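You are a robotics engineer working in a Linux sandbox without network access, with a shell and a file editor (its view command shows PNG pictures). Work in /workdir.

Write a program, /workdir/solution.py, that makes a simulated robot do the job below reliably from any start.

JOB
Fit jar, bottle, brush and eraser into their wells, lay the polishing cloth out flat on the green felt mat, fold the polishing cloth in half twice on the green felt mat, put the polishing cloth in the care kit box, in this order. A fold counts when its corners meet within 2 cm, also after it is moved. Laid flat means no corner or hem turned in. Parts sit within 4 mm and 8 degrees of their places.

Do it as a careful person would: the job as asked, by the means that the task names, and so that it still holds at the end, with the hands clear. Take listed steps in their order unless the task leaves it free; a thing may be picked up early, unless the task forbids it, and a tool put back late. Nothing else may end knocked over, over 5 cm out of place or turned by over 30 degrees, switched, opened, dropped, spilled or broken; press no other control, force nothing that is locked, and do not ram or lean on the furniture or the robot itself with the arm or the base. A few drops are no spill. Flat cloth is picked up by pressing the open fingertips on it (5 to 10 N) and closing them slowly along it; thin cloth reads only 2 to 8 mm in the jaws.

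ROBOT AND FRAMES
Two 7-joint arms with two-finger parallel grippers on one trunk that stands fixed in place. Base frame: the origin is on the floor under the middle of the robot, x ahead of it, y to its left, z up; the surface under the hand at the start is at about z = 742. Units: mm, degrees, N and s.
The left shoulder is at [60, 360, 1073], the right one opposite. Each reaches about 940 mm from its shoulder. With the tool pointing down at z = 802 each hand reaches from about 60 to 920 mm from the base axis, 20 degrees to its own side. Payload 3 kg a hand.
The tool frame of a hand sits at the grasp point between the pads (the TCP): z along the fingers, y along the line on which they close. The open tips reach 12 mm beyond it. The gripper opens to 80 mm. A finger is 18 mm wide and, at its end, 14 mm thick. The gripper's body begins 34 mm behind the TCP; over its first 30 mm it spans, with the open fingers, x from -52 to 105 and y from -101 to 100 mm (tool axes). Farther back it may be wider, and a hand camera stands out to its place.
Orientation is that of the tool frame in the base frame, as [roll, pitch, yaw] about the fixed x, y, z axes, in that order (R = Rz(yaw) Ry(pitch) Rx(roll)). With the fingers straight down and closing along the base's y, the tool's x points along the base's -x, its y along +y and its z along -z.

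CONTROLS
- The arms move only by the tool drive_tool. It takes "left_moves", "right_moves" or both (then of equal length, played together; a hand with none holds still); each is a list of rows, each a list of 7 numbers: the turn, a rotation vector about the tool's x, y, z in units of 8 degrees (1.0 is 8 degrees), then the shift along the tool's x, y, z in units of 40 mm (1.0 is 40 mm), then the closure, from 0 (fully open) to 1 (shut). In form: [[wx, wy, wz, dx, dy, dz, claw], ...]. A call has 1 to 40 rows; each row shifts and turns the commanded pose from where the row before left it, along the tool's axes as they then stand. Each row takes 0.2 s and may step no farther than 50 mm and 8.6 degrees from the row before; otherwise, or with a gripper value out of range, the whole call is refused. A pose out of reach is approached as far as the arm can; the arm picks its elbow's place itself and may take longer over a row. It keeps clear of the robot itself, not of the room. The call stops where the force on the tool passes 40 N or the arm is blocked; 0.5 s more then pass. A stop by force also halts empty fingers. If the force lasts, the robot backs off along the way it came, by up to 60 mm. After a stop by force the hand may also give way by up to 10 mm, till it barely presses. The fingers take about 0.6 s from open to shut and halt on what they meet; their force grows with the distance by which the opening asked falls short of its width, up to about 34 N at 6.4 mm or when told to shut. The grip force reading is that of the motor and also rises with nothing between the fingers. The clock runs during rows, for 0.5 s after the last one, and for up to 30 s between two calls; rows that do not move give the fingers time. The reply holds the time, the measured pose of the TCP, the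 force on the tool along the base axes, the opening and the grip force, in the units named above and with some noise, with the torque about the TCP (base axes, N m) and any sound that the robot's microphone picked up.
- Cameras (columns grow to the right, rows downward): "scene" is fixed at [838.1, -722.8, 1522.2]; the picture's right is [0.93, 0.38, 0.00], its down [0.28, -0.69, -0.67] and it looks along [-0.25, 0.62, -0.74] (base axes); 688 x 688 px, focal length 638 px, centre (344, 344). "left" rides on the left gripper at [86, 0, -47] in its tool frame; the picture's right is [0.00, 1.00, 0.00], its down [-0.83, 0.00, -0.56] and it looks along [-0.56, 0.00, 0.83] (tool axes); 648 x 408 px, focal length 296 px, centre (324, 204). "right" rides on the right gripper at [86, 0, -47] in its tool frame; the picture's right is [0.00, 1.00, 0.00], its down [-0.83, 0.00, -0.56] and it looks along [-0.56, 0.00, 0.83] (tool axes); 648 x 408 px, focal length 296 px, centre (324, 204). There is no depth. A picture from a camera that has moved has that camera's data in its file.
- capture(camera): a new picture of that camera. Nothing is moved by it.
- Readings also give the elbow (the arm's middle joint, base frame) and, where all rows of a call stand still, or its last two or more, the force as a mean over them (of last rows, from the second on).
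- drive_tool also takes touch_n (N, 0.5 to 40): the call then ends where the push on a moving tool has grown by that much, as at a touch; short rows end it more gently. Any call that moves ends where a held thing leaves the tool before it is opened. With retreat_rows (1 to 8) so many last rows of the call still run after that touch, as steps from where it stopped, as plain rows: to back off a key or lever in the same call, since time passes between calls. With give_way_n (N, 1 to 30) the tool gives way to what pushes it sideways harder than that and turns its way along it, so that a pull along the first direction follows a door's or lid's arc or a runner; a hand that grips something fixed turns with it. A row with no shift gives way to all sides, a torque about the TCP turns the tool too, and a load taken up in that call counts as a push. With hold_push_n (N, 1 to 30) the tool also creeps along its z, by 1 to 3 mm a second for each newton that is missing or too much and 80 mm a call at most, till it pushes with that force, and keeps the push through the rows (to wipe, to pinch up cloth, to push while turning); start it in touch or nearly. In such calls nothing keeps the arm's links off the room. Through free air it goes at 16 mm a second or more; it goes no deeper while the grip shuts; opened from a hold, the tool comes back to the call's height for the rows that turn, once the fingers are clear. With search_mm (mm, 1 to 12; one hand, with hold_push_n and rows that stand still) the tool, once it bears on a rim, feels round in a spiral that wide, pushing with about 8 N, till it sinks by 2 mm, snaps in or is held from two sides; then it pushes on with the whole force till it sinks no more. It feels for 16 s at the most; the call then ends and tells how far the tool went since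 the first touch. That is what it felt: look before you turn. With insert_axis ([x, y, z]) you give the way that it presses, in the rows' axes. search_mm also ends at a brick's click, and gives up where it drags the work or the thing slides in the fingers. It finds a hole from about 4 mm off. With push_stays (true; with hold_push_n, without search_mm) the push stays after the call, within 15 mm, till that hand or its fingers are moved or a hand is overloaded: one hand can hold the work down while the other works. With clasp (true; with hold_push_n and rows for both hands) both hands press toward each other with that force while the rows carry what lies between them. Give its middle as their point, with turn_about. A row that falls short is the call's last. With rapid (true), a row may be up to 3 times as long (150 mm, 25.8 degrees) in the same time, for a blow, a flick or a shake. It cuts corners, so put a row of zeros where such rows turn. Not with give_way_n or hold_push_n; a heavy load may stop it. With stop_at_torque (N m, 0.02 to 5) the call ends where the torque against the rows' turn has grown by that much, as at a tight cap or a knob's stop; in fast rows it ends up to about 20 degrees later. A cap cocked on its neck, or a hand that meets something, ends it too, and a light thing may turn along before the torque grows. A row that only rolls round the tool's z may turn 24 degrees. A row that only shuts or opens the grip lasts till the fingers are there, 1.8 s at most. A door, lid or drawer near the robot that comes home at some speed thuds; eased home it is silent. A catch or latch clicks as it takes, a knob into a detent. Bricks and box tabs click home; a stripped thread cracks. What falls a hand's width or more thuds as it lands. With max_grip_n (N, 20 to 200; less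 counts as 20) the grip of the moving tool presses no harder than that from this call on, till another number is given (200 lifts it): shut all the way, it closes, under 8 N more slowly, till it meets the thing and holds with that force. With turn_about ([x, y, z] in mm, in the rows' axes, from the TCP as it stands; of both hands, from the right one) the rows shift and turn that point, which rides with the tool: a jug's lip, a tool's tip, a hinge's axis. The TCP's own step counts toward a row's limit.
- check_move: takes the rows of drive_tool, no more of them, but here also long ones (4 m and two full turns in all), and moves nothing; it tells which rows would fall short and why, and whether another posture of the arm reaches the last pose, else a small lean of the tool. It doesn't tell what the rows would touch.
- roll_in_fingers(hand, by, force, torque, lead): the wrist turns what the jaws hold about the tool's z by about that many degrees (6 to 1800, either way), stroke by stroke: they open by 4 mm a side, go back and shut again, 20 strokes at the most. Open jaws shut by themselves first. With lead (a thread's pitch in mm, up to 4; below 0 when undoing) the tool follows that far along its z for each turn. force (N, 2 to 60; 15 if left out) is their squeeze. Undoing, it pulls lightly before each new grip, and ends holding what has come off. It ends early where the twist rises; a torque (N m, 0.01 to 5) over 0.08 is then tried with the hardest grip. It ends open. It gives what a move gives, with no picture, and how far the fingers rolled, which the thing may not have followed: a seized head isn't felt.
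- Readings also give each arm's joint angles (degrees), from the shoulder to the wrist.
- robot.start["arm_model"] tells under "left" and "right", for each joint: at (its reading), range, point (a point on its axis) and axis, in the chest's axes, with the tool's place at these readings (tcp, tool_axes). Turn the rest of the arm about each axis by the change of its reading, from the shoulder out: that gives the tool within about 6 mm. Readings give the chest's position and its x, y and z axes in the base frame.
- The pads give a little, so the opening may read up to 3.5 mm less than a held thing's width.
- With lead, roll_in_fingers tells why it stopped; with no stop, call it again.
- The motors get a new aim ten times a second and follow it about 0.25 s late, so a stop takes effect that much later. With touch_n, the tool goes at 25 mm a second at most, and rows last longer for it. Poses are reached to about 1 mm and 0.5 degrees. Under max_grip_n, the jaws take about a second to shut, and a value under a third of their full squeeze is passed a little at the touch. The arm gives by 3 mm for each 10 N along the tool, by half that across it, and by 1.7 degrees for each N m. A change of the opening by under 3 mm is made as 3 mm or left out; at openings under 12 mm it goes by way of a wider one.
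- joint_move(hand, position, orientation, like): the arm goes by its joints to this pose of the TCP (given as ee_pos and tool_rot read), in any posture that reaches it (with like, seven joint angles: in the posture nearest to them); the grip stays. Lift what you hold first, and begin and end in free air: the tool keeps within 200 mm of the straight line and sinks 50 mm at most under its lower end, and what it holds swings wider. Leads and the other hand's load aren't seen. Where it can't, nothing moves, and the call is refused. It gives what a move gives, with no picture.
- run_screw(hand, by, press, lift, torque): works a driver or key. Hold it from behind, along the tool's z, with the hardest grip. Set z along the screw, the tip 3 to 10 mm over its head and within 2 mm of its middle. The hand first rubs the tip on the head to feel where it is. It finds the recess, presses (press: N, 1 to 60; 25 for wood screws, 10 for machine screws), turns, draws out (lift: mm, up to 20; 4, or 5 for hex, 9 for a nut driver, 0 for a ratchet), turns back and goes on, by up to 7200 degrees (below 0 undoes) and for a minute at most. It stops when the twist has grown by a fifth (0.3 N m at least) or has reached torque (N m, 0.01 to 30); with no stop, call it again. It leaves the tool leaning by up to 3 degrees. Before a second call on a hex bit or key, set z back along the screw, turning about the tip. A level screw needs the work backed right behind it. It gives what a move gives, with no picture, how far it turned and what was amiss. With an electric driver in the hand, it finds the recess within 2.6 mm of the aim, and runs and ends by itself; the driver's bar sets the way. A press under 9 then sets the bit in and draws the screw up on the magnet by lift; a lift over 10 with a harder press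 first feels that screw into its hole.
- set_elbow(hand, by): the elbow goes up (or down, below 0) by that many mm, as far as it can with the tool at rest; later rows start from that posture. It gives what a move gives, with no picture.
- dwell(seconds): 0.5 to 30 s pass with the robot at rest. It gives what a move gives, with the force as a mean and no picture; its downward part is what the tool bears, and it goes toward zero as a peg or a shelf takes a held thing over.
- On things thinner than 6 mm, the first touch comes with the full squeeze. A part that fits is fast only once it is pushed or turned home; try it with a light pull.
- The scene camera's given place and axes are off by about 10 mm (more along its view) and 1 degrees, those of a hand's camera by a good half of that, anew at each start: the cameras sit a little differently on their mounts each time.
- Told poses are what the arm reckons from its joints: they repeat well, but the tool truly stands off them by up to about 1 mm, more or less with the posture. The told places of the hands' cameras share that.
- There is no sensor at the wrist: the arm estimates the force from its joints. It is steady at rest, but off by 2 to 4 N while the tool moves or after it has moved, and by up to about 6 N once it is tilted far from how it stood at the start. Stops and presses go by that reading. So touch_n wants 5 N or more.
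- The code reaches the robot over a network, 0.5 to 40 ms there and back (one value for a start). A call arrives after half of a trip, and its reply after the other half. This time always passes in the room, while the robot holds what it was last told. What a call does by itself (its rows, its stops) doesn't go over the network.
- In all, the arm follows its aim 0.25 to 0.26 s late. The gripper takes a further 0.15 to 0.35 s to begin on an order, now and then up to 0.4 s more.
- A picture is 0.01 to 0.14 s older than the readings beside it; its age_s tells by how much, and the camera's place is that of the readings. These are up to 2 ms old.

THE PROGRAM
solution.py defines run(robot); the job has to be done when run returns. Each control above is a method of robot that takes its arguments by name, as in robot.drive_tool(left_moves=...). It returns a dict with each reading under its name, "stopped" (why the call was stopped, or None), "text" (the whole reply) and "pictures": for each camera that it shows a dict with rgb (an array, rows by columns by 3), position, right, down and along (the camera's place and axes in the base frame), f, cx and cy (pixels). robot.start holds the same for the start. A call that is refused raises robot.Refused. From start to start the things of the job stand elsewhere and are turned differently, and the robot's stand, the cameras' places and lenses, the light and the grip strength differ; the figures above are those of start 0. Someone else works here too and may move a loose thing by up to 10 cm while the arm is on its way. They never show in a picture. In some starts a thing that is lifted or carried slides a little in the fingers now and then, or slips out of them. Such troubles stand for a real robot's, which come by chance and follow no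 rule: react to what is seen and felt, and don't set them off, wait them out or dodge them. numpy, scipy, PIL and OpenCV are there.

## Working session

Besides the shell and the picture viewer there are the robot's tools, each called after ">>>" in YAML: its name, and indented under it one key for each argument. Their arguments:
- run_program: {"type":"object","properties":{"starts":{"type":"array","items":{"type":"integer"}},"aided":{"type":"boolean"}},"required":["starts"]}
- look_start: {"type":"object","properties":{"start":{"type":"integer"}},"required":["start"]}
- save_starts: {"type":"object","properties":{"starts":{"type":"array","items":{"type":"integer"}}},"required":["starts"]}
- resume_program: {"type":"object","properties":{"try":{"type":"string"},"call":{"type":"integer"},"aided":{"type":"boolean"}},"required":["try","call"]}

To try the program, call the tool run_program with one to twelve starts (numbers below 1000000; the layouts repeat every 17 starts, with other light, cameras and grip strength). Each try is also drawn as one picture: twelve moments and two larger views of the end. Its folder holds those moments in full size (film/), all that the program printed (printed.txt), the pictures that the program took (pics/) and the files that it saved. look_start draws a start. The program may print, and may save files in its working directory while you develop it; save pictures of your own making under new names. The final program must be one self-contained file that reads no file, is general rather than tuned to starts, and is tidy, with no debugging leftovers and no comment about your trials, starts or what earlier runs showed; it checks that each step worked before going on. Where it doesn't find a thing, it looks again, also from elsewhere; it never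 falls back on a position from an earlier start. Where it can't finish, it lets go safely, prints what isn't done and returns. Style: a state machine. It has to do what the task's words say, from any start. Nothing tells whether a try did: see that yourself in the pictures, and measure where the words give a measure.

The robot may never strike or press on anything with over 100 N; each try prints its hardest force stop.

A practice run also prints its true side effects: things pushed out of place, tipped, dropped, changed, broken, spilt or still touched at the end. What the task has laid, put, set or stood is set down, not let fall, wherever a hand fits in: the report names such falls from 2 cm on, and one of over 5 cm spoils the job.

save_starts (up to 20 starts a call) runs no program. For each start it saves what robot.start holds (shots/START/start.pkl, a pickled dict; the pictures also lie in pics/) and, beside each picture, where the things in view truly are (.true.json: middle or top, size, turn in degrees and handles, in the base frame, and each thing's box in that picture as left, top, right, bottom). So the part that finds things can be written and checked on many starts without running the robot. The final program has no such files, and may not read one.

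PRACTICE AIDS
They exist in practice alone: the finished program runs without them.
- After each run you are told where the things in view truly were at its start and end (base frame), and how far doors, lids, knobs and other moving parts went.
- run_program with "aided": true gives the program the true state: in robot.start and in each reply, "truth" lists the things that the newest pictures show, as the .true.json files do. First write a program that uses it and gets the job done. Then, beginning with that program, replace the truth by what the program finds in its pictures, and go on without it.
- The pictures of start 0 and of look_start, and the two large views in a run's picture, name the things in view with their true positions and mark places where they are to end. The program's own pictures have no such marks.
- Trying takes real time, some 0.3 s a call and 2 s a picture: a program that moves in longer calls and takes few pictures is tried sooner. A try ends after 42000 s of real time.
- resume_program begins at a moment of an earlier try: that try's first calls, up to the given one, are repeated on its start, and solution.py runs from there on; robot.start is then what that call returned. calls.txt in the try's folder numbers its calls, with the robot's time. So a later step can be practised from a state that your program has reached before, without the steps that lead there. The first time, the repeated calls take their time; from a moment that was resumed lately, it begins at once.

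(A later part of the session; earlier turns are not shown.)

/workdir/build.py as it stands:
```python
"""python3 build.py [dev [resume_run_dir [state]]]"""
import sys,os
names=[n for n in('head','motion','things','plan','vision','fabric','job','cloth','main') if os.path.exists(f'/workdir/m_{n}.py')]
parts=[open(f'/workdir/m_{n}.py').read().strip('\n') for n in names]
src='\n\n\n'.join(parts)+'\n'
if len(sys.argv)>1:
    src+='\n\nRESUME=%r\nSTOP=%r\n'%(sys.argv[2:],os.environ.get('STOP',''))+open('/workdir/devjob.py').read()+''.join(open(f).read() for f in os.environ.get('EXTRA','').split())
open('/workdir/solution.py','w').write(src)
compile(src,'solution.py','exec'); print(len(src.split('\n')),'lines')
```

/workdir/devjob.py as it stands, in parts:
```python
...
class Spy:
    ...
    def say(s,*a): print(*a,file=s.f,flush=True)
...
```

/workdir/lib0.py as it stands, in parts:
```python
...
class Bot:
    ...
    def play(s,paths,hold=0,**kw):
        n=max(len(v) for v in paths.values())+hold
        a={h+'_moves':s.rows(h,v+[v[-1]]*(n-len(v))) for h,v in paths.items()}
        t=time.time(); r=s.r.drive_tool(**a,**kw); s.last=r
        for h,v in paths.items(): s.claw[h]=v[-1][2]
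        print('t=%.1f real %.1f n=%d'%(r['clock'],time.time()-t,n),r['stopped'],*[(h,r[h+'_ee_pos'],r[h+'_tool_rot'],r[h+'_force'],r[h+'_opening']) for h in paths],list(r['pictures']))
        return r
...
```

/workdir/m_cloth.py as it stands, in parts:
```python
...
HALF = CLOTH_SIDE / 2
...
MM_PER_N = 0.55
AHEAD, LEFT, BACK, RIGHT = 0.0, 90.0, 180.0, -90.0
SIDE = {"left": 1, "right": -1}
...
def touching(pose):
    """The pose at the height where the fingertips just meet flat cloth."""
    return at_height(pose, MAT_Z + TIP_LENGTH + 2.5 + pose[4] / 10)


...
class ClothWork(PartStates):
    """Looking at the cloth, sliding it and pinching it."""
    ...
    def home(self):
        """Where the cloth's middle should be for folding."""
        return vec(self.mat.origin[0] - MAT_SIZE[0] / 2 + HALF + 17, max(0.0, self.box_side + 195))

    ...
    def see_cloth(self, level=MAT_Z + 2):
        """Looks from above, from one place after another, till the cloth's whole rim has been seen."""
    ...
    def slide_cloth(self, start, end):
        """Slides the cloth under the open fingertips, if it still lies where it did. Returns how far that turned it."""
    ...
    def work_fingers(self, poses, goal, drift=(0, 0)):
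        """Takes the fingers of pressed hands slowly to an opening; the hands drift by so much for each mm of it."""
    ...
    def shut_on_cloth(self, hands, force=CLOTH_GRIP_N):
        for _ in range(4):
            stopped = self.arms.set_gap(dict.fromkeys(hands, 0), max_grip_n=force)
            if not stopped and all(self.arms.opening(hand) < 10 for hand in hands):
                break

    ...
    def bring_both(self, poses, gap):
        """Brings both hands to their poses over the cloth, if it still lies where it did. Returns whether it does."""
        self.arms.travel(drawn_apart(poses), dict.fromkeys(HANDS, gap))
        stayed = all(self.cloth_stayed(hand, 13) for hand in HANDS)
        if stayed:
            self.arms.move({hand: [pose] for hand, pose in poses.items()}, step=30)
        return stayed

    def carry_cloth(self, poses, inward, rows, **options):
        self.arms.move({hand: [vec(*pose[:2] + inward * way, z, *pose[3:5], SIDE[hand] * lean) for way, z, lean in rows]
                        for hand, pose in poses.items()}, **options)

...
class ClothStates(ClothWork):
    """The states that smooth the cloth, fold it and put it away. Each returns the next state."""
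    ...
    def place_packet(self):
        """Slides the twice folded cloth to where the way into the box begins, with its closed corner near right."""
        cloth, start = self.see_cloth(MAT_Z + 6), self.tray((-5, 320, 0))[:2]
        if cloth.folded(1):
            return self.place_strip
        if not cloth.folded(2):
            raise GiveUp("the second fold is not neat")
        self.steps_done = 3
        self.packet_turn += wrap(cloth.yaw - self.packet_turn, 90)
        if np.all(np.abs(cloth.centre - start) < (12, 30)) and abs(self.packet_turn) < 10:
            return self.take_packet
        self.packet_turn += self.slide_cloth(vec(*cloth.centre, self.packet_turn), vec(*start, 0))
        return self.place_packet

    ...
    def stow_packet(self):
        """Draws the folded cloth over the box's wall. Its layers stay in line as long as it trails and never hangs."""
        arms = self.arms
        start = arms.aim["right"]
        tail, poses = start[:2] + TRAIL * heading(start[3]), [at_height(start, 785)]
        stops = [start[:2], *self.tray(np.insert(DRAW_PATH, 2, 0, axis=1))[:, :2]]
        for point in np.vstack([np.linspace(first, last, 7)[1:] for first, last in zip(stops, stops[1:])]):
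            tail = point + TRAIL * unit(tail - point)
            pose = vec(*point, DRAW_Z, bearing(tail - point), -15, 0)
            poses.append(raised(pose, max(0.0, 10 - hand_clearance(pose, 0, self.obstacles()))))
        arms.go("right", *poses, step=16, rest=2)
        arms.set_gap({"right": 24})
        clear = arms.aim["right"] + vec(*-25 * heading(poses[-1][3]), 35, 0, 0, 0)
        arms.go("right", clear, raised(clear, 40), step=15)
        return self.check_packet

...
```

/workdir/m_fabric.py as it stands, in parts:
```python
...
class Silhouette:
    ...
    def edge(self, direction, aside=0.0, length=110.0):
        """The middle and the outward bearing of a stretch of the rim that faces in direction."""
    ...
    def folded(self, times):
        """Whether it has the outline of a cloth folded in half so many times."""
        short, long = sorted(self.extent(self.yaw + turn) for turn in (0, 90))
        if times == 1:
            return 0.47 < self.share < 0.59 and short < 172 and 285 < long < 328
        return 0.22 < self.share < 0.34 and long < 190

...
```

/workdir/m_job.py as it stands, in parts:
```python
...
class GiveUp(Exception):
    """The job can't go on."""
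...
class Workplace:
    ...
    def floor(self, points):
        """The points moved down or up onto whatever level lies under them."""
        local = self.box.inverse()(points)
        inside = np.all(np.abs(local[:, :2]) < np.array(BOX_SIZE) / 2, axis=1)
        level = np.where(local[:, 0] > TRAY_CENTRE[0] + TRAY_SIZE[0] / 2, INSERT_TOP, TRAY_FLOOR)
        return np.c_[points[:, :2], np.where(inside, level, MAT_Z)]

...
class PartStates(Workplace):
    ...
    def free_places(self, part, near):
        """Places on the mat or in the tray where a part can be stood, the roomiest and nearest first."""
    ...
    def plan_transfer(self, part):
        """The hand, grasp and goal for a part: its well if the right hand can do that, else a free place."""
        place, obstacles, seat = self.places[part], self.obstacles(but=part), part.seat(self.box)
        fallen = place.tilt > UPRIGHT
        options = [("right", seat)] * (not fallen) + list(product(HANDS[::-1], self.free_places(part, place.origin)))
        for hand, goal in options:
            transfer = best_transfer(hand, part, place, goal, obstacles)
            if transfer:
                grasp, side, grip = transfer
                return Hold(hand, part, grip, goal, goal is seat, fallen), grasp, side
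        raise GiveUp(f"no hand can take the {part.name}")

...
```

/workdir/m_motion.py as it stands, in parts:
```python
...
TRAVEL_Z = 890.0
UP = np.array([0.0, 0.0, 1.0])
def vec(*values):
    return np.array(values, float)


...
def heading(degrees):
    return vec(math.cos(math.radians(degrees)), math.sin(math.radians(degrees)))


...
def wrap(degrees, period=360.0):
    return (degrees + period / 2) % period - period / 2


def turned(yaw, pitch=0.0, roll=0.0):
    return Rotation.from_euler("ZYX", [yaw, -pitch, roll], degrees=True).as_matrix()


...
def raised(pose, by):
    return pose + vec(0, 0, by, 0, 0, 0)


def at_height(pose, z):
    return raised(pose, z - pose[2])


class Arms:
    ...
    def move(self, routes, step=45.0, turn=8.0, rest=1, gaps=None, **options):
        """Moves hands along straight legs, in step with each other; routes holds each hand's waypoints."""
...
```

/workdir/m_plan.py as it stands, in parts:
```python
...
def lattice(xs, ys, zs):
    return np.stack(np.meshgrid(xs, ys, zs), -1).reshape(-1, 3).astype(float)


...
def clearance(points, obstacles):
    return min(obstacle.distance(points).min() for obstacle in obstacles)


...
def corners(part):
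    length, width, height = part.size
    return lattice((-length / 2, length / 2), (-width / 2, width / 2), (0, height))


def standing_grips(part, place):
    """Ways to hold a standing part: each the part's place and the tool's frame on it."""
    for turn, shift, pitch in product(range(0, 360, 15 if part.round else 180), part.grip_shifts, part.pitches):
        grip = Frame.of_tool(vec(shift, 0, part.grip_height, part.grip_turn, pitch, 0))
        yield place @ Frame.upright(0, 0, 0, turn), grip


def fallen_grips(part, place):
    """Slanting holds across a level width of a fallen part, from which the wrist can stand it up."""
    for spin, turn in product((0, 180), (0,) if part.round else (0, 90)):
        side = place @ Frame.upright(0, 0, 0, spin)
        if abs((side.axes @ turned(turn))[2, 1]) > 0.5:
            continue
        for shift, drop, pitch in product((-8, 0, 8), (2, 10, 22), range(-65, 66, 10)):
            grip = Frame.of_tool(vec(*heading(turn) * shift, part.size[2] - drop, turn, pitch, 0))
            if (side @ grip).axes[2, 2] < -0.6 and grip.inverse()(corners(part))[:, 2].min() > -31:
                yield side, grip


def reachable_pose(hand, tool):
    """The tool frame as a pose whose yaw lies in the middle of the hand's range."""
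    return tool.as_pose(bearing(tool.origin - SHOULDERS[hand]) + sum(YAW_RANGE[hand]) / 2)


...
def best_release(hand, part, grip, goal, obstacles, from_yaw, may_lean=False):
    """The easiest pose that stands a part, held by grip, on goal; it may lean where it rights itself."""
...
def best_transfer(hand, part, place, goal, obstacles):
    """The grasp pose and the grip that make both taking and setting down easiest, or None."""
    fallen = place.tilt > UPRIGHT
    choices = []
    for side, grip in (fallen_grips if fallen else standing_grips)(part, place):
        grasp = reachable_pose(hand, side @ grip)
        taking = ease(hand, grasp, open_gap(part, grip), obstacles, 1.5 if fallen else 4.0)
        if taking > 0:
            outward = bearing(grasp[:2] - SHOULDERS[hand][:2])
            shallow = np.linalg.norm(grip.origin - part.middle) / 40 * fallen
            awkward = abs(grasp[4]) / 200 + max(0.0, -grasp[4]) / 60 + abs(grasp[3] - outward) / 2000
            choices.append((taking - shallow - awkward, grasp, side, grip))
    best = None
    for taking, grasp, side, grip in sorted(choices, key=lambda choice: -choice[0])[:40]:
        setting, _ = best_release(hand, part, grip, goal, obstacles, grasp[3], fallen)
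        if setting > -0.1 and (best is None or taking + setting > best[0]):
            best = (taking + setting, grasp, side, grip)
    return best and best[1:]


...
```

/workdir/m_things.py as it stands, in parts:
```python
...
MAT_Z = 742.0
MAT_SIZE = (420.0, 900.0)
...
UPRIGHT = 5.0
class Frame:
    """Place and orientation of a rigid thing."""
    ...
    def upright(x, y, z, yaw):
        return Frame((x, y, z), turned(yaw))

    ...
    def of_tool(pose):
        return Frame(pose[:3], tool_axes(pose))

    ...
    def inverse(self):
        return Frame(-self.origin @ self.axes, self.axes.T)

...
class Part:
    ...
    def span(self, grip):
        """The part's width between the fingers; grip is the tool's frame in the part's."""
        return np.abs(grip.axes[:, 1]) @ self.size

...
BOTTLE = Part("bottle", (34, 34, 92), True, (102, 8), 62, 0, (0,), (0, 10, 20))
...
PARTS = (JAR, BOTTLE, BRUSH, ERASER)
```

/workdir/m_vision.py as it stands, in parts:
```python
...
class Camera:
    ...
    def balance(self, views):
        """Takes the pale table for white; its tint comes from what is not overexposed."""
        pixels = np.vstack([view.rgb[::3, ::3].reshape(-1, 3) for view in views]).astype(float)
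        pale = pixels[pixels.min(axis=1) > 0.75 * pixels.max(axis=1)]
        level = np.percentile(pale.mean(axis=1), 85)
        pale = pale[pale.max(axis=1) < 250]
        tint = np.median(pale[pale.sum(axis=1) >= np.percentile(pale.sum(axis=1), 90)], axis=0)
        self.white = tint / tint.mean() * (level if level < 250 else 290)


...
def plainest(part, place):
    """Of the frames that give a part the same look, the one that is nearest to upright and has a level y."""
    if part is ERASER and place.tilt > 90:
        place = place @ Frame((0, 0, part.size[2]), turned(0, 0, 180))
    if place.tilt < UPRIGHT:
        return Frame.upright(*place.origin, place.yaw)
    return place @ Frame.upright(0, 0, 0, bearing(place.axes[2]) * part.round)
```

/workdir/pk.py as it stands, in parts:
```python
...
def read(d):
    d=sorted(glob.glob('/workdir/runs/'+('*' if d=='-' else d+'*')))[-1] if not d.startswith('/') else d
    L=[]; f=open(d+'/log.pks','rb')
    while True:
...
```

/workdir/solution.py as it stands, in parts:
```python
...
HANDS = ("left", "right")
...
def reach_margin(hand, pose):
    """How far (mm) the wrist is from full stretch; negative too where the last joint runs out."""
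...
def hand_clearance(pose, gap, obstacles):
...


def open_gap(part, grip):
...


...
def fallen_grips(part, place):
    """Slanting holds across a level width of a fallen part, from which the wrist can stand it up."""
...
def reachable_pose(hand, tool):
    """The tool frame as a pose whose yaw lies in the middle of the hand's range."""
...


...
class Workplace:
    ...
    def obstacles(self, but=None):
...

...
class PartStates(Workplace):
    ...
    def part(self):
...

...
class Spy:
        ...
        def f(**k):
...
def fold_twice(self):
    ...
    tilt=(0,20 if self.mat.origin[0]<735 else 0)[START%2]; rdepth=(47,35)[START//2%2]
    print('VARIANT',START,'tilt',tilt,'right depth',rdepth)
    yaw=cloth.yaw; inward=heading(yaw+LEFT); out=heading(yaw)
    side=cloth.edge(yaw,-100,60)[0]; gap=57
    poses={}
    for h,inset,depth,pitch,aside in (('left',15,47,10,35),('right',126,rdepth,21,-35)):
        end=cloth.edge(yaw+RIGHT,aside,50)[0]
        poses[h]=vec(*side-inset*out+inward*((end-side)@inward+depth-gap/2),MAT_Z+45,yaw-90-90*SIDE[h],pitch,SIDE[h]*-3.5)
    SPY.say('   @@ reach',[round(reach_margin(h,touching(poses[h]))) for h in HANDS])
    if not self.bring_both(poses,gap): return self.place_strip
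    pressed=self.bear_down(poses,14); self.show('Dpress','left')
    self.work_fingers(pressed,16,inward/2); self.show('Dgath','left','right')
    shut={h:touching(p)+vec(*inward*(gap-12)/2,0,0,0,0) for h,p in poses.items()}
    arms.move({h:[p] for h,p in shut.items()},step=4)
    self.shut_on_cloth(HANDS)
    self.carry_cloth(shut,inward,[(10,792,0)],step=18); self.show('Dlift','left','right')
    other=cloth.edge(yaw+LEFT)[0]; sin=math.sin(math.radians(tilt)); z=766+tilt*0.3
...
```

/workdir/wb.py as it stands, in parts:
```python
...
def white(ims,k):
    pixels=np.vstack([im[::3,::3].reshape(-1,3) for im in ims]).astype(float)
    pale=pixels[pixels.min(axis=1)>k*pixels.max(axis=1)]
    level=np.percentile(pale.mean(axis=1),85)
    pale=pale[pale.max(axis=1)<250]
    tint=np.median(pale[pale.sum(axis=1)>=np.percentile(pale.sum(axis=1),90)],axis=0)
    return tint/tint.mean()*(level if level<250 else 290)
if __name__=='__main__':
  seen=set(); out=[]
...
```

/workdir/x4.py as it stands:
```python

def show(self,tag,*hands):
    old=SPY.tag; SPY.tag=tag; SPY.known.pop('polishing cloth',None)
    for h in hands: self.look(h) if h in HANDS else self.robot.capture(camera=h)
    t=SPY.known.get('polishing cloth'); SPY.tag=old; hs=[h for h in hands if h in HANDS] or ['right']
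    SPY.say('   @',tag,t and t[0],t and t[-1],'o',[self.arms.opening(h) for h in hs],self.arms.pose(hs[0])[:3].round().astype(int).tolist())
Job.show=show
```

```bash
cd /workdir && cat m_things.py | sed -n 1,90p; awk '/^== take_part brush/{on=1} on' runs/093_start161/trace.txt | grep -v " pic \|cpu" | sed 's/real [0-9]* //' | cut -c1-200 | head -40
```

```text
# ---------------------------------------------------------------------------
# The things of the job
# ---------------------------------------------------------------------------

MAT_Z = 742.0
MAT_SIZE = (420.0, 900.0)
BOX_SIZE = (286.0, 206.0)
BOX_INSIDE = (282.0, 200.4)
BOX_TOP = 768.0
INSERT_TOP = 764.0
WELL_FLOOR = 750.0
TRAY_FLOOR = 746.0
TRAY_CENTRE = (-39.0, 0.0)
TRAY_SIZE = (200.0, 198.0)
WELL_PLAY = 1.2
UPRIGHT = 5.0


class Frame:
    """Place and orientation of a rigid thing."""

    def __init__(self, origin, axes):
        self.origin, self.axes = np.array(origin, float), axes

    @staticmethod
    def upright(x, y, z, yaw):
        return Frame((x, y, z), turned(yaw))

    @staticmethod
    def of_tool(pose):
        return Frame(pose[:3], tool_axes(pose))

    def __call__(self, points):
        return np.asarray(points, float) @ self.axes.T + self.origin

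    def __matmul__(self, other):
        return Frame(self(other.origin), self.axes @ other.axes)

    def inverse(self):
        return Frame(-self.origin @ self.axes, self.axes.T)

    def nudged(self, change):
        """Shifted along (mm) and turned about (degrees) its own axes."""
        return self @ Frame(change[:3], Rotation.from_rotvec(change[3:6], degrees=True).as_matrix())

    def as_pose(self, near_yaw):
        return pose_from(self.origin, self.axes, near_yaw)

    @property
    def yaw(self):
        return bearing(self.axes[:, 0])

    @property
    def tilt(self):
        return math.degrees(math.acos(np.clip(self.axes[2, 2], -1, 1)))


@dataclass(frozen=True)
class Part:
    """A part's own frame has its origin in the middle of its foot, x along its length."""
    name: str
    size: tuple
    round: bool
    well: tuple
    grip_height: float
    grip_turn: float
    grip_shifts: tuple
    pitches: tuple

    @property
    def middle(self):
        return vec(0, 0, self.size[2] / 2)

    def span(self, grip):
        """The part's width between the fingers; grip is the tool's frame in the part's."""
        return np.abs(grip.axes[:, 1]) @ self.size

    def seat(self, box):
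        return box @ Frame.upright(*self.well, WELL_FLOOR - MAT_Z, 90)


JAR = Part("jar", (50, 50, 43), True, (102, 66), 35, 0, (0,), (0, 10, 20))
BOTTLE = Part("bottle", (34, 34, 92), True, (102, 8), 62, 0, (0,), (0, 10, 20))
BRUSH = Part("brush", (72, 28, 36), False, (118, -58), 33, 0, (-12, -18), (0, 10, 20))
ERASER = Part("eraser", (50, 18, 32), False, (80, -58), 35, 90, (0,), (28, -30))
PARTS = (JAR, BOTTLE, BRUSH, ERASER)
== take_part brush (after call 130)
#131 t=160.5 n=1   | r [807.7, -261.8, 890.2] [-179.8, 0.1, -135.1] F[2.3, 0.5, -0.4] o40.6 g0
#132 t=163.2 n=11   | r [584.7, 27.7, 891.4] [179.9, 0.0, -59.0] F[0.2, 0.4, 1.1] o49.5 g0
     truth care kit box [666, -270, 746]
     truth care kit box [705, -270, 755]
#134 t=164.7 n=4   | r [584.5, 28.2, 811.0] [179.9, 0.0, -59.2] F[2.1, 0.0, 0.2] o49.5 g0
     truth care kit box [666, -270, 746]
     truth care kit box [705, -270, 755]
#136 t=165.5 n=1   | r [585.1, 27.3, 801.2] [179.9, 0.0, -59.2] F[1.3, -0.3, 0.8] o49.5 g0
#137 t=167.2 n=6 {'touch_n': 10}  | r [585.4, 27.4, 775.9] [179.9, 0.0, -59.1] F[1.2, -0.6, 1.0] o49.5 g0
#138 t=168.2 n=2   | r [586.1, 28.0, 775.7] [179.9, 0.0, -59.7] F[0.7, -0.9, 0.8] o49.5 g0
#139 t=169.1 n=2   | r [586.3, 29.2, 774.7] [179.9, 0.0, -59.7] F[1.5, -0.8, 0.2] o49.5 g0
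#140 t=170.1 n=2   | r [586.8, 28.5, 774.5] [179.9, 0.0, -59.7] F[1.3, 0.0, 0.0] o49.5 g0
#141 t=171.2 n=1 {'max_grip_n': 30}  | r [586.8, 28.5, 774.5] [179.9, 0.0, -59.7] F[1.4, -0.1, -0.1] o27.3 g32
== carry_part brush (after call 141)
#142 t=176.1 n=28  stopped in row 21 (right hand): the held thing left the tool; the commanded pose is now the measured one | r [782.5, -286.1, 889.5] [179.7, 0.2, -87.0] F[0.5, 1.3, -0.8] o0.0 g25
== let_go brush (after call 142)
#143 t=177.0 n=2   | r [782.2, -286.3, 890.0] [179.8, 0.2, -87.0] F[0.3, 0.6, -1.7] o0.0 g25
     truth polish brush [701, -247, 764]
     truth care kit box [666, -270, 746]
     truth care kit box [705, -270, 755]
== choose_part brush (after call 144)
== inspect_part brush (after call 144)
#145 t=177.9 n=1   | r [782.2, -286.2, 889.9] [179.7, 0.2, -87.0] F[0.4, 0.6, -1.6] o0.0 g25
#146 t=182.2 n=19   | r [733.1, -221.8, 910.3] [179.9, 15.0, 133.5] F[0.0, -0.3, -0.3] o79.6 g0
     truth care kit box [666, -270, 746]
     truth care kit box [705, -270, 755]
#148 t=183.1 n=1   | r [733.1, -222.0, 910.4] [179.9, 15.0, 133.5] F[0.3, -0.6, -0.1] o79.6 g0
#149 t=185.6 n=10   | r [716.7, -302.6, 909.6] [-179.8, 14.9, -156.6] F[1.7, 0.9, 0.6] o79.6 g0
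     truth care kit box [666, -270, 746]
     truth care kit box [705, -270, 755]
#151 t=186.4 n=1   | r [716.7, -302.3, 909.5] [-179.8, 14.9, -156.7] F[1.6, 0.8, 0.6] o79.6 g0
#152 t=189.4 n=12   | r [797.7, -343.2, 909.5] [180.0, 15.2, -76.5] F[0.4, 0.0, -0.5] o79.6 g0
     truth care kit box [666, -270, 746]
     truth care kit box [705, -270, 755]
== choose_part brush (after call 153)
== take_part brush (after call 153)
#154 t=191.9 n=1   | l [430.1, 419.2, 998.2] [179.9, 0.4, 179.9] F[-0.3, 0.6, 0.7] o80.0 g0 | r [797.7, -343.4, 909.6] [-179.9, 15.2, -76.6] F[0.3, 0.2, -0.5] o79.6 g0
#155 t=195.5 n=15   | l [430.2, 420.7, 999.1] [-179.8, -0.1, 179.9] F[0.1, -0.1, 0.1] o80.0 g0 | r [430.4, -439.9, 1000.9] [-179.8, -0.2, 179.9] F[1.9, 0.5, 0.0] o79.6 g0
```

```bash
cd /workdir && python3 - <<'E'
s=open('m_vision.py').read()
old=s[s.index("        pale = pixels[pixels.min(axis=1) > 0.75"):s.index("        level = np.percentile(pale.mean")]
new='''        rough = np.median(pixels[pixels.min(axis=1) >= np.percentile(pixels.min(axis=1), 80)], axis=0)
        pale = pixels[(pixels / rough).min(axis=1) > 0.75 * (pixels / rough).max(axis=1)]
'''
open('m_vision.py','w').write(s.replace(old,new))
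s=open('wb.py').read()
s=s.replace("    pale=pixels[pixels.min(axis=1)>k*pixels.max(axis=1)]","    rough=np.median(pixels[pixels.min(axis=1)>=np.percentile(pixels.min(axis=1),80)],axis=0) if k<0.6 else np.ones(3)\n    pale=pixels[(pixels/rough).min(axis=1)>0.75*(pixels/rough).max(axis=1)]")
open('wb.py','w').write(s)
E
python3 wb.py | head -5
cat > sn.py <<'E'
"""from sn import *: G (solution's names), snap(run,state,k) -> job"""
import sys,glob,os,numpy as np,types
m=types.ModuleType('solution'); sys.modules['solution']=m; G=m.__dict__
exec(compile(open('/workdir/solution.py').read(),'solution.py','exec'),G)
def snap(run,name,k=-1):
    fs=sorted(glob.glob('/workdir/runs/%s*/snap_*_%s.pkl'%(run,name)),key=lambda f:int(f.split('snap_')[1].split('_')[1]))
    d=G['unpick'](open(fs[k],'rb'),None)[1]; job=G['Job'].__new__(G['Job']); job.__dict__.update(d); return job
E
python3 - <<'E'
from sn import *
globals().update({k:v for k,v in G.items() if not k.startswith('__')})
for run in('093_start161','092_start157','080_start113'):
    job=snap(run,'take_part'); part=job.part; pl=job.places[part]
    print(run,part.name,pl(part.middle),'tilt',pl.tilt,'axes',pl.axes.round(2).tolist(),'box',job.box.origin,{p.name:q.origin.round().tolist() for p,q in job.places.items()})
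    ob=job.obstacles(but=part)
    for hand in HANDS:
        R=[]
        for side,grip in fallen_grips(part,pl):
            g=reachable_pose(hand,side@grip); R.append((round(min(reach_margin(hand,g)/30,(hand_clearance(g,open_gap(part,grip),ob)-1.5)/3,1),2),round(reach_margin(hand,g)),round(hand_clearance(g,open_gap(part,grip),ob),1),g.round().tolist()))
        print(hand,len(R),sorted(R)[::-1][:3])
E
```

```text
202
0.25230407554692436 167 right [253. 212. 209.] [241. 193. 167.] 0.69
0.07543146792462263 97 right [198. 184. 167.] [184. 171. 155.] 0.84
0.059464947443651495 85 right [169. 158. 144.] [160. 149. 136.] 0.85
0.053014645983729514 132 right [178. 165. 146.] [170. 156. 139.] 0.82
093_start161 brush [ 701.8 -247.7  764. ] tilt 179.99999852122068 axes [[0.1, -1.0, 0.0], [-1.0, -0.1, -0.0], [0.0, -0.0, -1.0]] box [ 705.7 -270.2  742. ] {'eraser': [792.0, -45.0, 742.0], 'jar': [808.0, -204.0, 750.0], 'bottle': [808.0, -262.0, 750.0], 'brush': [702.0, -248.0, 782.0]}
left 0 []
right 0 []
092_start157 bottle [718.  -26.8 759. ] tilt 89.99999999999999 axes [[-0.0, 0.31, 0.95], [-0.0, -0.95, 0.31], [1.0, 0.0, 0.0]] box [ 655.  -369.6  742. ] {'brush': [727.0, -106.0, 742.0], 'eraser': [575.0, -181.0, 742.0], 'jar': [757.0, -304.0, 750.0], 'bottle': [674.0, -41.0, 759.0]}
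left 48 [(np.float64(-1.9), -57, np.float64(10.3), [741.0, -19.0, 767.0, 18.0, -25.0, -0.0]), (np.float64(-1.9), -57, np.float64(10.3), [741.0, -19.0, 767.0, -162.0, 25.0, 0.0]), (np.float64(-1.94), -58, np.float64(2.3), [741.0, -19.0, 759.0, 18.0, -25.0, -0.0])]
right 48 [(np.float64(-2.21), -66, np.float64(10.3), [741.0, -19.0, 767.0, 198.0, 25.0, 0.0]), (np.float64(-2.21), -66, np.float64(10.3), [741.0, -19.0, 767.0, 18.0, -25.0, -0.0]), (np.float64(-2.24), -67, np.float64(2.3), [741.0, -19.0, 759.0, 198.0, 25.0, 0.0])]
080_start113 bottle [712.3 -66.5 759. ] tilt 90.0 axes [[-0.0, 0.58, 0.82], [-0.0, -0.82, 0.58], [1.0, 0.0, 0.0]] box [ 655.7 -270.4  742. ] {'brush': [702.0, -8.0, 742.0], 'eraser': [556.0, 120.0, 742.0], 'jar': [758.0, -205.0, 750.0], 'bottle': [675.0, -93.0, 759.0]}
left 48 [(np.float64(-1.39), -42, np.float64(0.0), [732.0, -53.0, 767.0, 35.0, -25.0, -0.0]), (np.float64(-1.39), -42, np.float64(0.0), [732.0, -53.0, 767.0, -145.0, 25.0, 0.0]), (np.float64(-1.43), -43, np.float64(0.0), [732.0, -53.0, 759.0, 35.0, -25.0, -0.0])]
right 48 [(np.float64(-1.45), -44, np.float64(0.0), [732.0, -53.0, 767.0, 215.0, 25.0, 0.0]), (np.float64(-1.45), -44, np.float64(0.0), [732.0, -53.0, 767.0, 35.0, -25.0, -0.0]), (np.float64(-1.48), -44, np.float64(0.0), [732.0, -53.0, 759.0, 215.0, 25.0, 0.0])]
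```

```bash
cd /workdir && python3 - <<'E'
s=open('m_plan.py').read()
old=s[s.index("def fallen_grips"):s.index("def reachable_pose")]
new='''def fallen_grips(part, place, goal):
    """Holds across a level width of a fallen part, with the fingers slanting down both where it lies and at goal."""
    for spin, turn in product((0, 180), (0,) if part.round else (0, 90)):
        side = place @ Frame.upright(0, 0, 0, spin)
        if abs((side.axes @ turned(turn))[2, 1]) > 0.5:
            continue
        for shift, drop, pitch in product((-8, 0, 8), (2, 10, 22), range(-175, 180, 10)):
            grip = Frame.of_tool(vec(*heading(turn) * shift, part.size[2] - drop, turn, pitch, 0))
            at_goal = min((goal.axes @ turned(other_spin) @ grip.axes)[2, 2] for other_spin in (0, 180))
            if (side @ grip).axes[2, 2] < -0.6 and at_goal < -0.4 and grip.inverse()(corners(part))[:, 2].min() > -31:
                yield side, grip


def laid_down(part, place):
    """The part on its side over an upright place, with its top toward the robot."""
    return Frame(place.origin + (part.size[2] / 2, 0, 0), turned(wrap(place.yaw, 90), 90) @ turned(90 * (not part.round)))


'''
s=s.replace(old,new)
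s=s.replace("for side, grip in (fallen_grips if fallen else standing_grips)(part, place):","for side, grip in fallen_grips(part, place, goal) if fallen else standing_grips(part, place):")
open('m_plan.py','w').write(s)
s=open('m_job.py').read()
old=s[s.index('        """The hand, grasp and goal for a part'):s.index("        for hand, goal in options:")]
new='''        """The hand, grasp and goal for a part: its well, else a free place to stand it on, else one to lay it on."""
        place, obstacles, seat = self.places[part], self.obstacles(but=part), part.seat(self.box)
        fallen, free = place.tilt > UPRIGHT, self.free_places(part, place.origin)
        options = [("right", seat)] * (not fallen) + list(product(HANDS[::-1], free))
        options += list(product(HANDS[::-1], [laid_down(part, spot) for spot in free])) * fallen
'''
s=s.replace(old,new)
open('m_job.py','w').write(s)
E
EXTRA="x4.py x8.py" python3 build.py dev && python3 - <<'E'
from sn import *
import time
globals().update({k:v for k,v in G.items() if not k.startswith('__')})
for run in('093_start161','092_start157','080_start113'):
    job=snap(run,'take_part'); part=job.part
    for k in range(3):
        t=time.process_time()
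        try: hold,grasp,side=job.plan_transfer(part)
        except GiveUp as e: print(e); break
        c,rel=best_release(hold.hand,part,hold.grip,hold.goal,job.obstacles(but=part),grasp[3],hold.may_lean)
        new=Frame.of_tool(rel)@hold.grip.inverse()
        print(run,part.name,hold.hand,'grasp',grasp,'span',round(part.span(hold.grip)),'grip',hold.grip.origin,'release',rel,round(c,2),'->',new(part.middle),'tilt %.0f'%new.tilt,'%.1fs'%(time.process_time()-t))
        if hold.into_well: break
        g=hold.goal; lo=g(corners(part))[:,2].min(); job.places[part]=plainest(part,Frame(g.origin+UP*(g.origin[2]-lo),g.axes))
E
```

```text
1888 lines
093_start161 brush right grasp [ 701.8 -247.7  768.   185.6  -45.     0. ] span 72 grip [ 0.  0. 14.] release [660.6 -44.7 762.4 180.1  26.1  -0. ] 0.5 -> [656.8 -44.7 761.1] tilt 109 0.9s
093_start161 brush right grasp [647.8 -44.7 764.    0.1  25.    0. ] span 72 grip [ 0.  8. 26.] release [655.8 -45.6 773.7  90.1 -46.1  -0. ] 0.4 -> [655.8 -50.6 763.6] tilt 19 0.1s
093_start161 brush right grasp [643.8 -44.7 775.    0.1  -0.    0. ] span 28 grip [-12.   0.  33.] release [ 823.7 -340.2  783.    90.    -0.     0. ] 0.46 -> [ 823.7 -328.2  768. ] tilt 0 0.0s
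092_start157 bottle right grasp [740.8 -19.4 767.   18.1   5.   -0. ] span 34 grip [-8. -0. 70.] release [606.4   8.4 770.5 178.6   4.8  15.1] 0.92 -> [630.4   6.3 762.8] tilt 90 1.3s
092_start157 bottle right grasp [606.4   6.3 767.   -0.1  25.    0. ] span 34 grip [ 8.  0. 70.] release [659.4  24.2 812.  -60.1 -65.    0. ] 0.97 -> [655.4  31.2 788. ] tilt 0 0.7s
092_start157 bottle right grasp [655.4  31.2 804.   29.9  -0.    0. ] span 34 grip [ 0.  0. 62.] release [ 757.  -361.6  812.    30.    -0.     0. ] 1.0 -> [ 757.  -361.6  796. ] tilt 0 0.4s
no hand can take the bottle
```

```bash
cd /workdir && sed -i 's/for shift, drop, pitch in product((-8, 0, 8), (2, 10, 22), range(-175, 180, 10)):/for shift, drop, pitch in product((-8, 0, 8), (2, 10, 22) + (40, 55) * (part is BOTTLE), range(-175, 180, 10)):/' m_plan.py && EXTRA="x4.py x8.py" python3 build.py dev && cat > tp.py <<'E'
from sn import *
import time
globals().update({k:v for k,v in G.items() if not k.startswith('__')})
def chain(job,part,say=False):
    for k in range(4):
        t=time.process_time()
        try: hold,grasp,side=job.plan_transfer(part)
        except GiveUp as e: return None
        c,rel=best_release(hold.hand,part,hold.grip,hold.goal,job.obstacles(but=part),grasp[3],hold.may_lean)
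        new=Frame.of_tool(rel)@hold.grip.inverse()
        say and print(part.name,hold.hand,'grasp',grasp,'span',round(part.span(hold.grip)),'grip',hold.grip.origin,'release',rel,round(c,2),'->',new(part.middle),'tilt %.0f'%new.tilt,'%.1fs'%(time.process_time()-t))
        if hold.into_well: return k+1
        g=hold.goal; lo=g(corners(part))[:,2].min(); job.places[part]=plainest(part,Frame(g.origin+UP*(g.origin[2]-lo),g.axes))
    return 'loop'
if __name__=='__main__':
  job=snap('080_start113','take_part'); chain(job,job.part,True)
  rng=np.random.default_rng(0); from collections import Counter
  for part in PARTS:
    C=Counter(); bad=[]
    for n in range(36):
        job=snap('093_start%d'%rng.choice([161,162,163,164,165,166,168,169,172]),'take_part',0)
        i=PARTS.index(part); job.seated=list(PARTS[:i]); job.places.update({p:p.seat(job.box) for p in job.seated})
        a=rng.random(); old=job.places[part].origin
        while True:
            pt=old+(job.box((100,0,0))-old)*rng.random()+vec(*rng.normal(0,30,2),0); pt=job.floor(pt[None])[0]
            A=turned(rng.uniform(0,360))@[turned(0,90),turned(0,0,90),turned(0,180)][rng.choice(3) if part is not BOTTLE else 0]
            pl=Frame(pt-A@part.middle,A); pl.origin[2]+=pt[2]-pl(corners(part))[:,2].min(); pl=plainest(part,pl)
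            P=pl(lattice(*[np.linspace(a,b,4) for a,b in zip(corners(part).min(0),corners(part).max(0))]))
            if clearance(P,job.obstacles(but=part))>-0.1 and pt[2]<760: break
        job.places[part]=pl; r=chain(job,part); C[r]+=1
        if r in(None,'loop'): bad.append((r,job.box.inverse()(pt)[:2].round().tolist(),int(pt[0]),round(pl.tilt)))
    print(part.name,dict(C),bad[:8],flush=True)
E
timeout 570 python3 tp.py
```

```text
1888 lines
bottle right grasp [705.  -71.7 767.   35.2   5.   -0. ] span 34 grip [-8. -0. 37.] release [589.3 -42.8 770.5 178.6   4.8  15.1] 0.93 -> [580.3 -44.9 762.8] tilt 90 1.7s
bottle right grasp [574.3 -44.9 767.   -0.1  25.    0. ] span 34 grip [ 8.  0. 52.] release [587.3 -48.9 794.  -30.1 -65.   -0. ] 0.98 -> [580.3 -44.9 788. ] tilt 0 0.8s
bottle right grasp [580.3 -44.9 804.   29.9  -0.    0. ] span 34 grip [ 0.  0. 62.] release [ 757.7 -262.5  812.    29.9   -0.     0. ] 1.0 -> [ 757.7 -262.5  796. ] tilt 0 0.4s
jar {'loop': 2, 2: 10, 3: 14, None: 10} [('loop', [-58.0, 177.0], 597, 90), (None, [115.0, 167.0], 819, 90), (None, [98.0, 184.0], 802, 90), (None, [84.0, 182.0], 739, 180), (None, [61.0, 154.0], 715, 90), (None, [40.0, 120.0], 695, 180), (None, [94.0, 139.0], 800, 180), (None, [9.0, 143.0], 663, 180)]
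bottle {3: 10, 2: 21, None: 5} [(None, [16.0, 80.0], 671, 90), (None, [58.0, 29.0], 712, 90), (None, [23.0, 78.0], 678, 90), (None, [39.0, 41.0], 694, 90), (None, [-20.0, 137.0], 635, 90)]
brush {3: 7, 2: 19, None: 10} [(None, [110.0, 295.0], 764, 180), (None, [116.0, 179.0], 771, 180), (None, [61.0, 185.0], 716, 180), (None, [27.0, 44.0], 682, 90), (None, [4.0, 161.0], 709, 90), (None, [51.0, 63.0], 705, 180), (None, [45.0, 31.0], 699, 90), (None, [32.0, 73.0], 686, 90)]
eraser {1: 13, 2: 11, None: 10, 3: 2} [(None, [69.0, 139.0], 723, 90), (None, [111.0, 206.0], 767, 90), (None, [60.0, 38.0], 714, 90), (None, [48.0, 61.0], 703, 0), (None, [59.0, 160.0], 714, 90), (None, [43.0, 68.0], 697, 90), (None, [32.0, 51.0], 687, 90), (None, [86.0, 179.0], 740, 0)]
```

```bash
cd /workdir && python3 - <<'E'
s=open('m_job.py').read()
s=s.replace('''        options += list(product(HANDS[::-1], [laid_down(part, spot) for spot in free])) * fallen
''','''        if fallen:
            as_it_lies = [Frame(spot.origin - place.axes @ part.middle * (1, 1, 0), place.axes) for spot in free[::3]]
            options += product(HANDS[::-1], [laid_down(part, spot) for spot in free] + as_it_lies)
''')
open('m_job.py','w').write(s)
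E
cat > x8.py <<'E'

ClothWork.home=property(lambda self: vec(self.mat.origin[0]-MAT_SIZE[0]/2+HALF+14,100))
def place_strip(self):
    cloth=self.see_cloth()
    if not cloth.folded(1): return self.study_cloth
    self.steps_done=2
    goal=vec(self.home[0]-80,120)
    if np.all(np.abs(cloth.centre-goal)<(10,12)) and abs(cloth.yaw)<4: return self.fold_twice
    self.slide_cloth(vec(*cloth.centre,cloth.yaw),vec(*goal,0))
    return self.place_strip
ClothStates.place_strip=place_strip

import os
START=int((os.getcwd().split('start')[-1].split('/')[0] or 0) if 'start' in os.getcwd() else 0)
_apart=drawn_apart
def drawn_apart(poses):
    if poses['left'][3]>-135: return _apart(poses)
    return {'left':at_height(poses['left'],TRAVEL_Z)+vec(0,0,0,0,0,0),'right':at_height(poses['right'],TRAVEL_Z)+vec(-80,0,0,0,0,0)}
def sweep(self,poses,inward,first,last,rise=0):
    gaps=np.linspace(first,last,1+round(abs(last-first)/7))[1:]
    self.arms.play({h:[p+vec(*inward*(g-first)/2,rise*(g-first)/2,0,0,0) for g in gaps] for h,p in poses.items()},dict.fromkeys(poses,gaps))
def fold_twice(self):
    arms=self.arms; cloth=self.cloth
    top=(862,845)[START%2]; rforce=(8,10)[START//2%2]
    print('VARIANT',START,'top',top,'right force',rforce)
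    yaw=cloth.yaw; inward=heading(yaw+LEFT); out=heading(yaw)
    side=cloth.edge(yaw,-100,60)[0]; gap=57
    poses={}
    for h,inset,depth,pitch,aside in (('left',15,47,11,35),('right',131,47,20,-35)):
        end=cloth.edge(yaw+RIGHT,aside,50)[0]
        poses[h]=vec(*side-inset*out+inward*((end-side)@inward+depth-gap/2),MAT_Z+45,yaw-90-90*SIDE[h],pitch,SIDE[h]*-3.5)
    SPY.say('   @@ reach',[round(reach_margin(h,touching(poses[h]))) for h in HANDS])
    if not self.bring_both(poses,gap): return self.place_strip
    arms.move({h:[raised(touching(p),3)] for h,p in poses.items()},step=15,rest=0)
    pressed={h:raised(touching(poses[h]),-MM_PER_N*f) for h,f in (('left',13),('right',rforce))}
    arms.move({h:[p] for h,p in pressed.items()},step=3)
    self.work_fingers(pressed,16,inward/2); self.show('Dgath','left','right')
    shut={h:touching(p)+vec(*inward*(gap-12)/2,0,0,0,0) for h,p in poses.items()}
    arms.move({h:[p] for h,p in shut.items()},step=4)
    self.shut_on_cloth(HANDS)
    self.carry_cloth(shut,inward,[(10,792,0)],step=18); self.show('Dlift','left','right')
    other=cloth.edge(yaw+LEFT)[0]; z=766
    ways={h:(other-shut[h][:2])@inward-43 for h in HANDS}
    arms.move({h:[vec(*shut[h][:2]+inward*way,zz,*shut[h][3:5],0) for way,zz in
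                  [(45,top-28),(90,top),(ways[h]-85,top-8),(ways[h]-40,top-42),(ways[h]-10,z+16),(ways[h],z)]] for h in HANDS},step=18)
    self.show('over','left','right')
    sweep(self,{h:arms.aim[h].copy() for h in HANDS},inward,8,50)
    self.show('open','left')
    arms.move({h:[raised(arms.aim[h],40)] for h in HANDS},step=15,rest=0)
    self.show('risen','left','right')
    pat={h:vec(*shut[h][:2]+inward*((other-shut[h][:2])@inward-68),MAT_Z+60,*shut[h][3:5],0) for h in HANDS}
    arms.move({h:[p] for h,p in pat.items()},step=25,gaps=dict.fromkeys(HANDS,6))
    low={h:raised(touching(p),3.5-MM_PER_N*4) for h,p in pat.items()}
    arms.move({h:[raised(p,10)] for h,p in low.items()},step=15,rest=0)
    arms.move({h:[p] for h,p in low.items()},step=4)
    sweep(self,low,inward,6,70)
    arms.move({h:[raised(arms.aim[h],45)] for h in HANDS},step=15,rest=0)
    self.show('after','left','right')
    arms.move({h:[p] for h,p in drawn_apart({h:arms.aim[h] for h in HANDS}).items()},rest=0)
    self.cloth.centre=cloth.centre+70*inward
    return self.place_packet
ClothStates.fold_twice=fold_twice
def place_packet(self):
    cloth=self.see_cloth(MAT_Z+6)
    if not cloth.folded(2): raise GiveUp('the second fold is not neat')
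    self.steps_done=3
    return self.take_packet
ClothStates.place_packet=place_packet
E
sed -i 's/for first, last in zip(stops, stops\[1:\])\]):/for first, last in zip(stops, stops[1:])]):/; s/np.linspace(first, last, 7)\[1:\] for first, last in zip(stops/np.linspace(first, last, 2 + int(np.linalg.norm(last - first) \/ 14))[1:] for first, last in zip(stops/' m_cloth.py
EXTRA="x4.py x8.py" python3 build.py dev && python3 dry.py 088_start144 fold_twice::-90,634,120 | grep -v "^    (" | cut -c1-140; ls runs/088_start144/ | grep -c packet; timeout 400 python3 tp.py | tail -4 | cut -c1-60
```

```text
1895 lines
== fold_twice [634. 120.] -2.3293991088867188
VARIANT 9 top 845 right force 8
   @@ reach [13, 131]
1 1 l [431, 420, 1000, 0, 0, 0] o80 reach 228 body 292 r [585, 23, 1029, 18, -10, 0] o80 reach 82 body 239
2 24 l [690, -14, 890, 178, 11, -4] o57 reach -206 body 120 r [494, -15, 890, -2, 20, 4] o57 reach 93 body 141
3 6 l [690, -14, 787, -182, 11, -3] o57 reach 16 body 46 r [574, -15, 787, -2, 20, 3] o57 reach 122 body 40
4 2 l [690, -14, 761, -182, 11, -3] o57 reach 13 body 31 r [574, -15, 762, -2, 20, 3] o57 reach 131 body 14
5 5 l [690, -14, 750, -182, 11, -3] o57 reach 12 body 20 r [574, -15, 754, -2, 20, 3] o57 reach 131 body 7
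6 8 l [691, 7, 750, -182, 11, -3] o16 reach 13 body 20 r [575, 5, 754, -2, 20, 3] o16 reach 128 body 7
7 3 l [691, 9, 758, -182, 11, -3] o16 reach 22 body 24 r [575, 7, 758, -2, 20, 3] o16 reach 128 body 9
8 1 l [691, 9, 758, -182, 11, -3] o4 reach 23 body 28 r [575, 7, 758, -2, 20, 3] o4 reach 128 body 11
9 3 l [691, 19, 792, -182, 11, 0] o4 reach 30 body 45 r [575, 17, 792, -2, 20, 0] o4 reach 124 body 29
10 19 l [700, 228, 766, -182, 11, 0] o4 reach 42 body 37 r [584, 233, 766, -2, 20, 0] o4 reach 31 body 20
11 6 l [701, 249, 766, -182, 11, 0] o50 reach 44 body 37 r [585, 254, 766, -2, 20, 0] o50 reach 14 body 20
12 3 l [701, 249, 806, -182, 11, 0] o50 reach 44 body 51 r [585, 254, 806, -2, 20, 0] o50 reach 17 body 33
13 3 l [699, 203, 802, -182, 11, 0] o6 reach 48 body 73 r [583, 208, 802, -2, 20, 0] o6 reach 39 body 56
14 3 l [699, 203, 769, -182, 11, 0] o6 reach 52 body 40 r [583, 208, 770, -2, 20, 0] o6 reach 52 body 24
15 4 l [699, 203, 759, -182, 11, 0] o6 reach 52 body 30 r [583, 208, 760, -2, 20, 0] o6 reach 50 body 14
16 9 l [700, 235, 759, -182, 11, 0] o70 reach 46 body 30 r [584, 240, 760, -2, 20, 0] o70 reach 24 body 14
17 3 l [700, 235, 804, -182, 11, 0] o70 reach 46 body 45 r [584, 240, 805, -2, 20, 0] o70 reach 27 body 29
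18 3 l [700, 235, 890, -182, 11, 0] o70 reach 46 body 104 r [504, 240, 890, -2, 20, 0] o70 reach 51 body 87
-> <bound method place_packet of <solution.Job object at 0x7f9e6eda38c0>>
5
jar {'loop': 3, 2: 10, 3: 13, None: 7, 4: 3} [('loop', [-58.
bottle {3: 10, 2: 21, None: 5} [(None, [16.0, 80.0], 671, 90
brush {3: 7, 2: 19, 'loop': 3, 4: 1, None: 6} [('loop', [110
eraser {1: 13, 2: 11, None: 8, 'loop': 1, 3: 3} [(None, [69.
```

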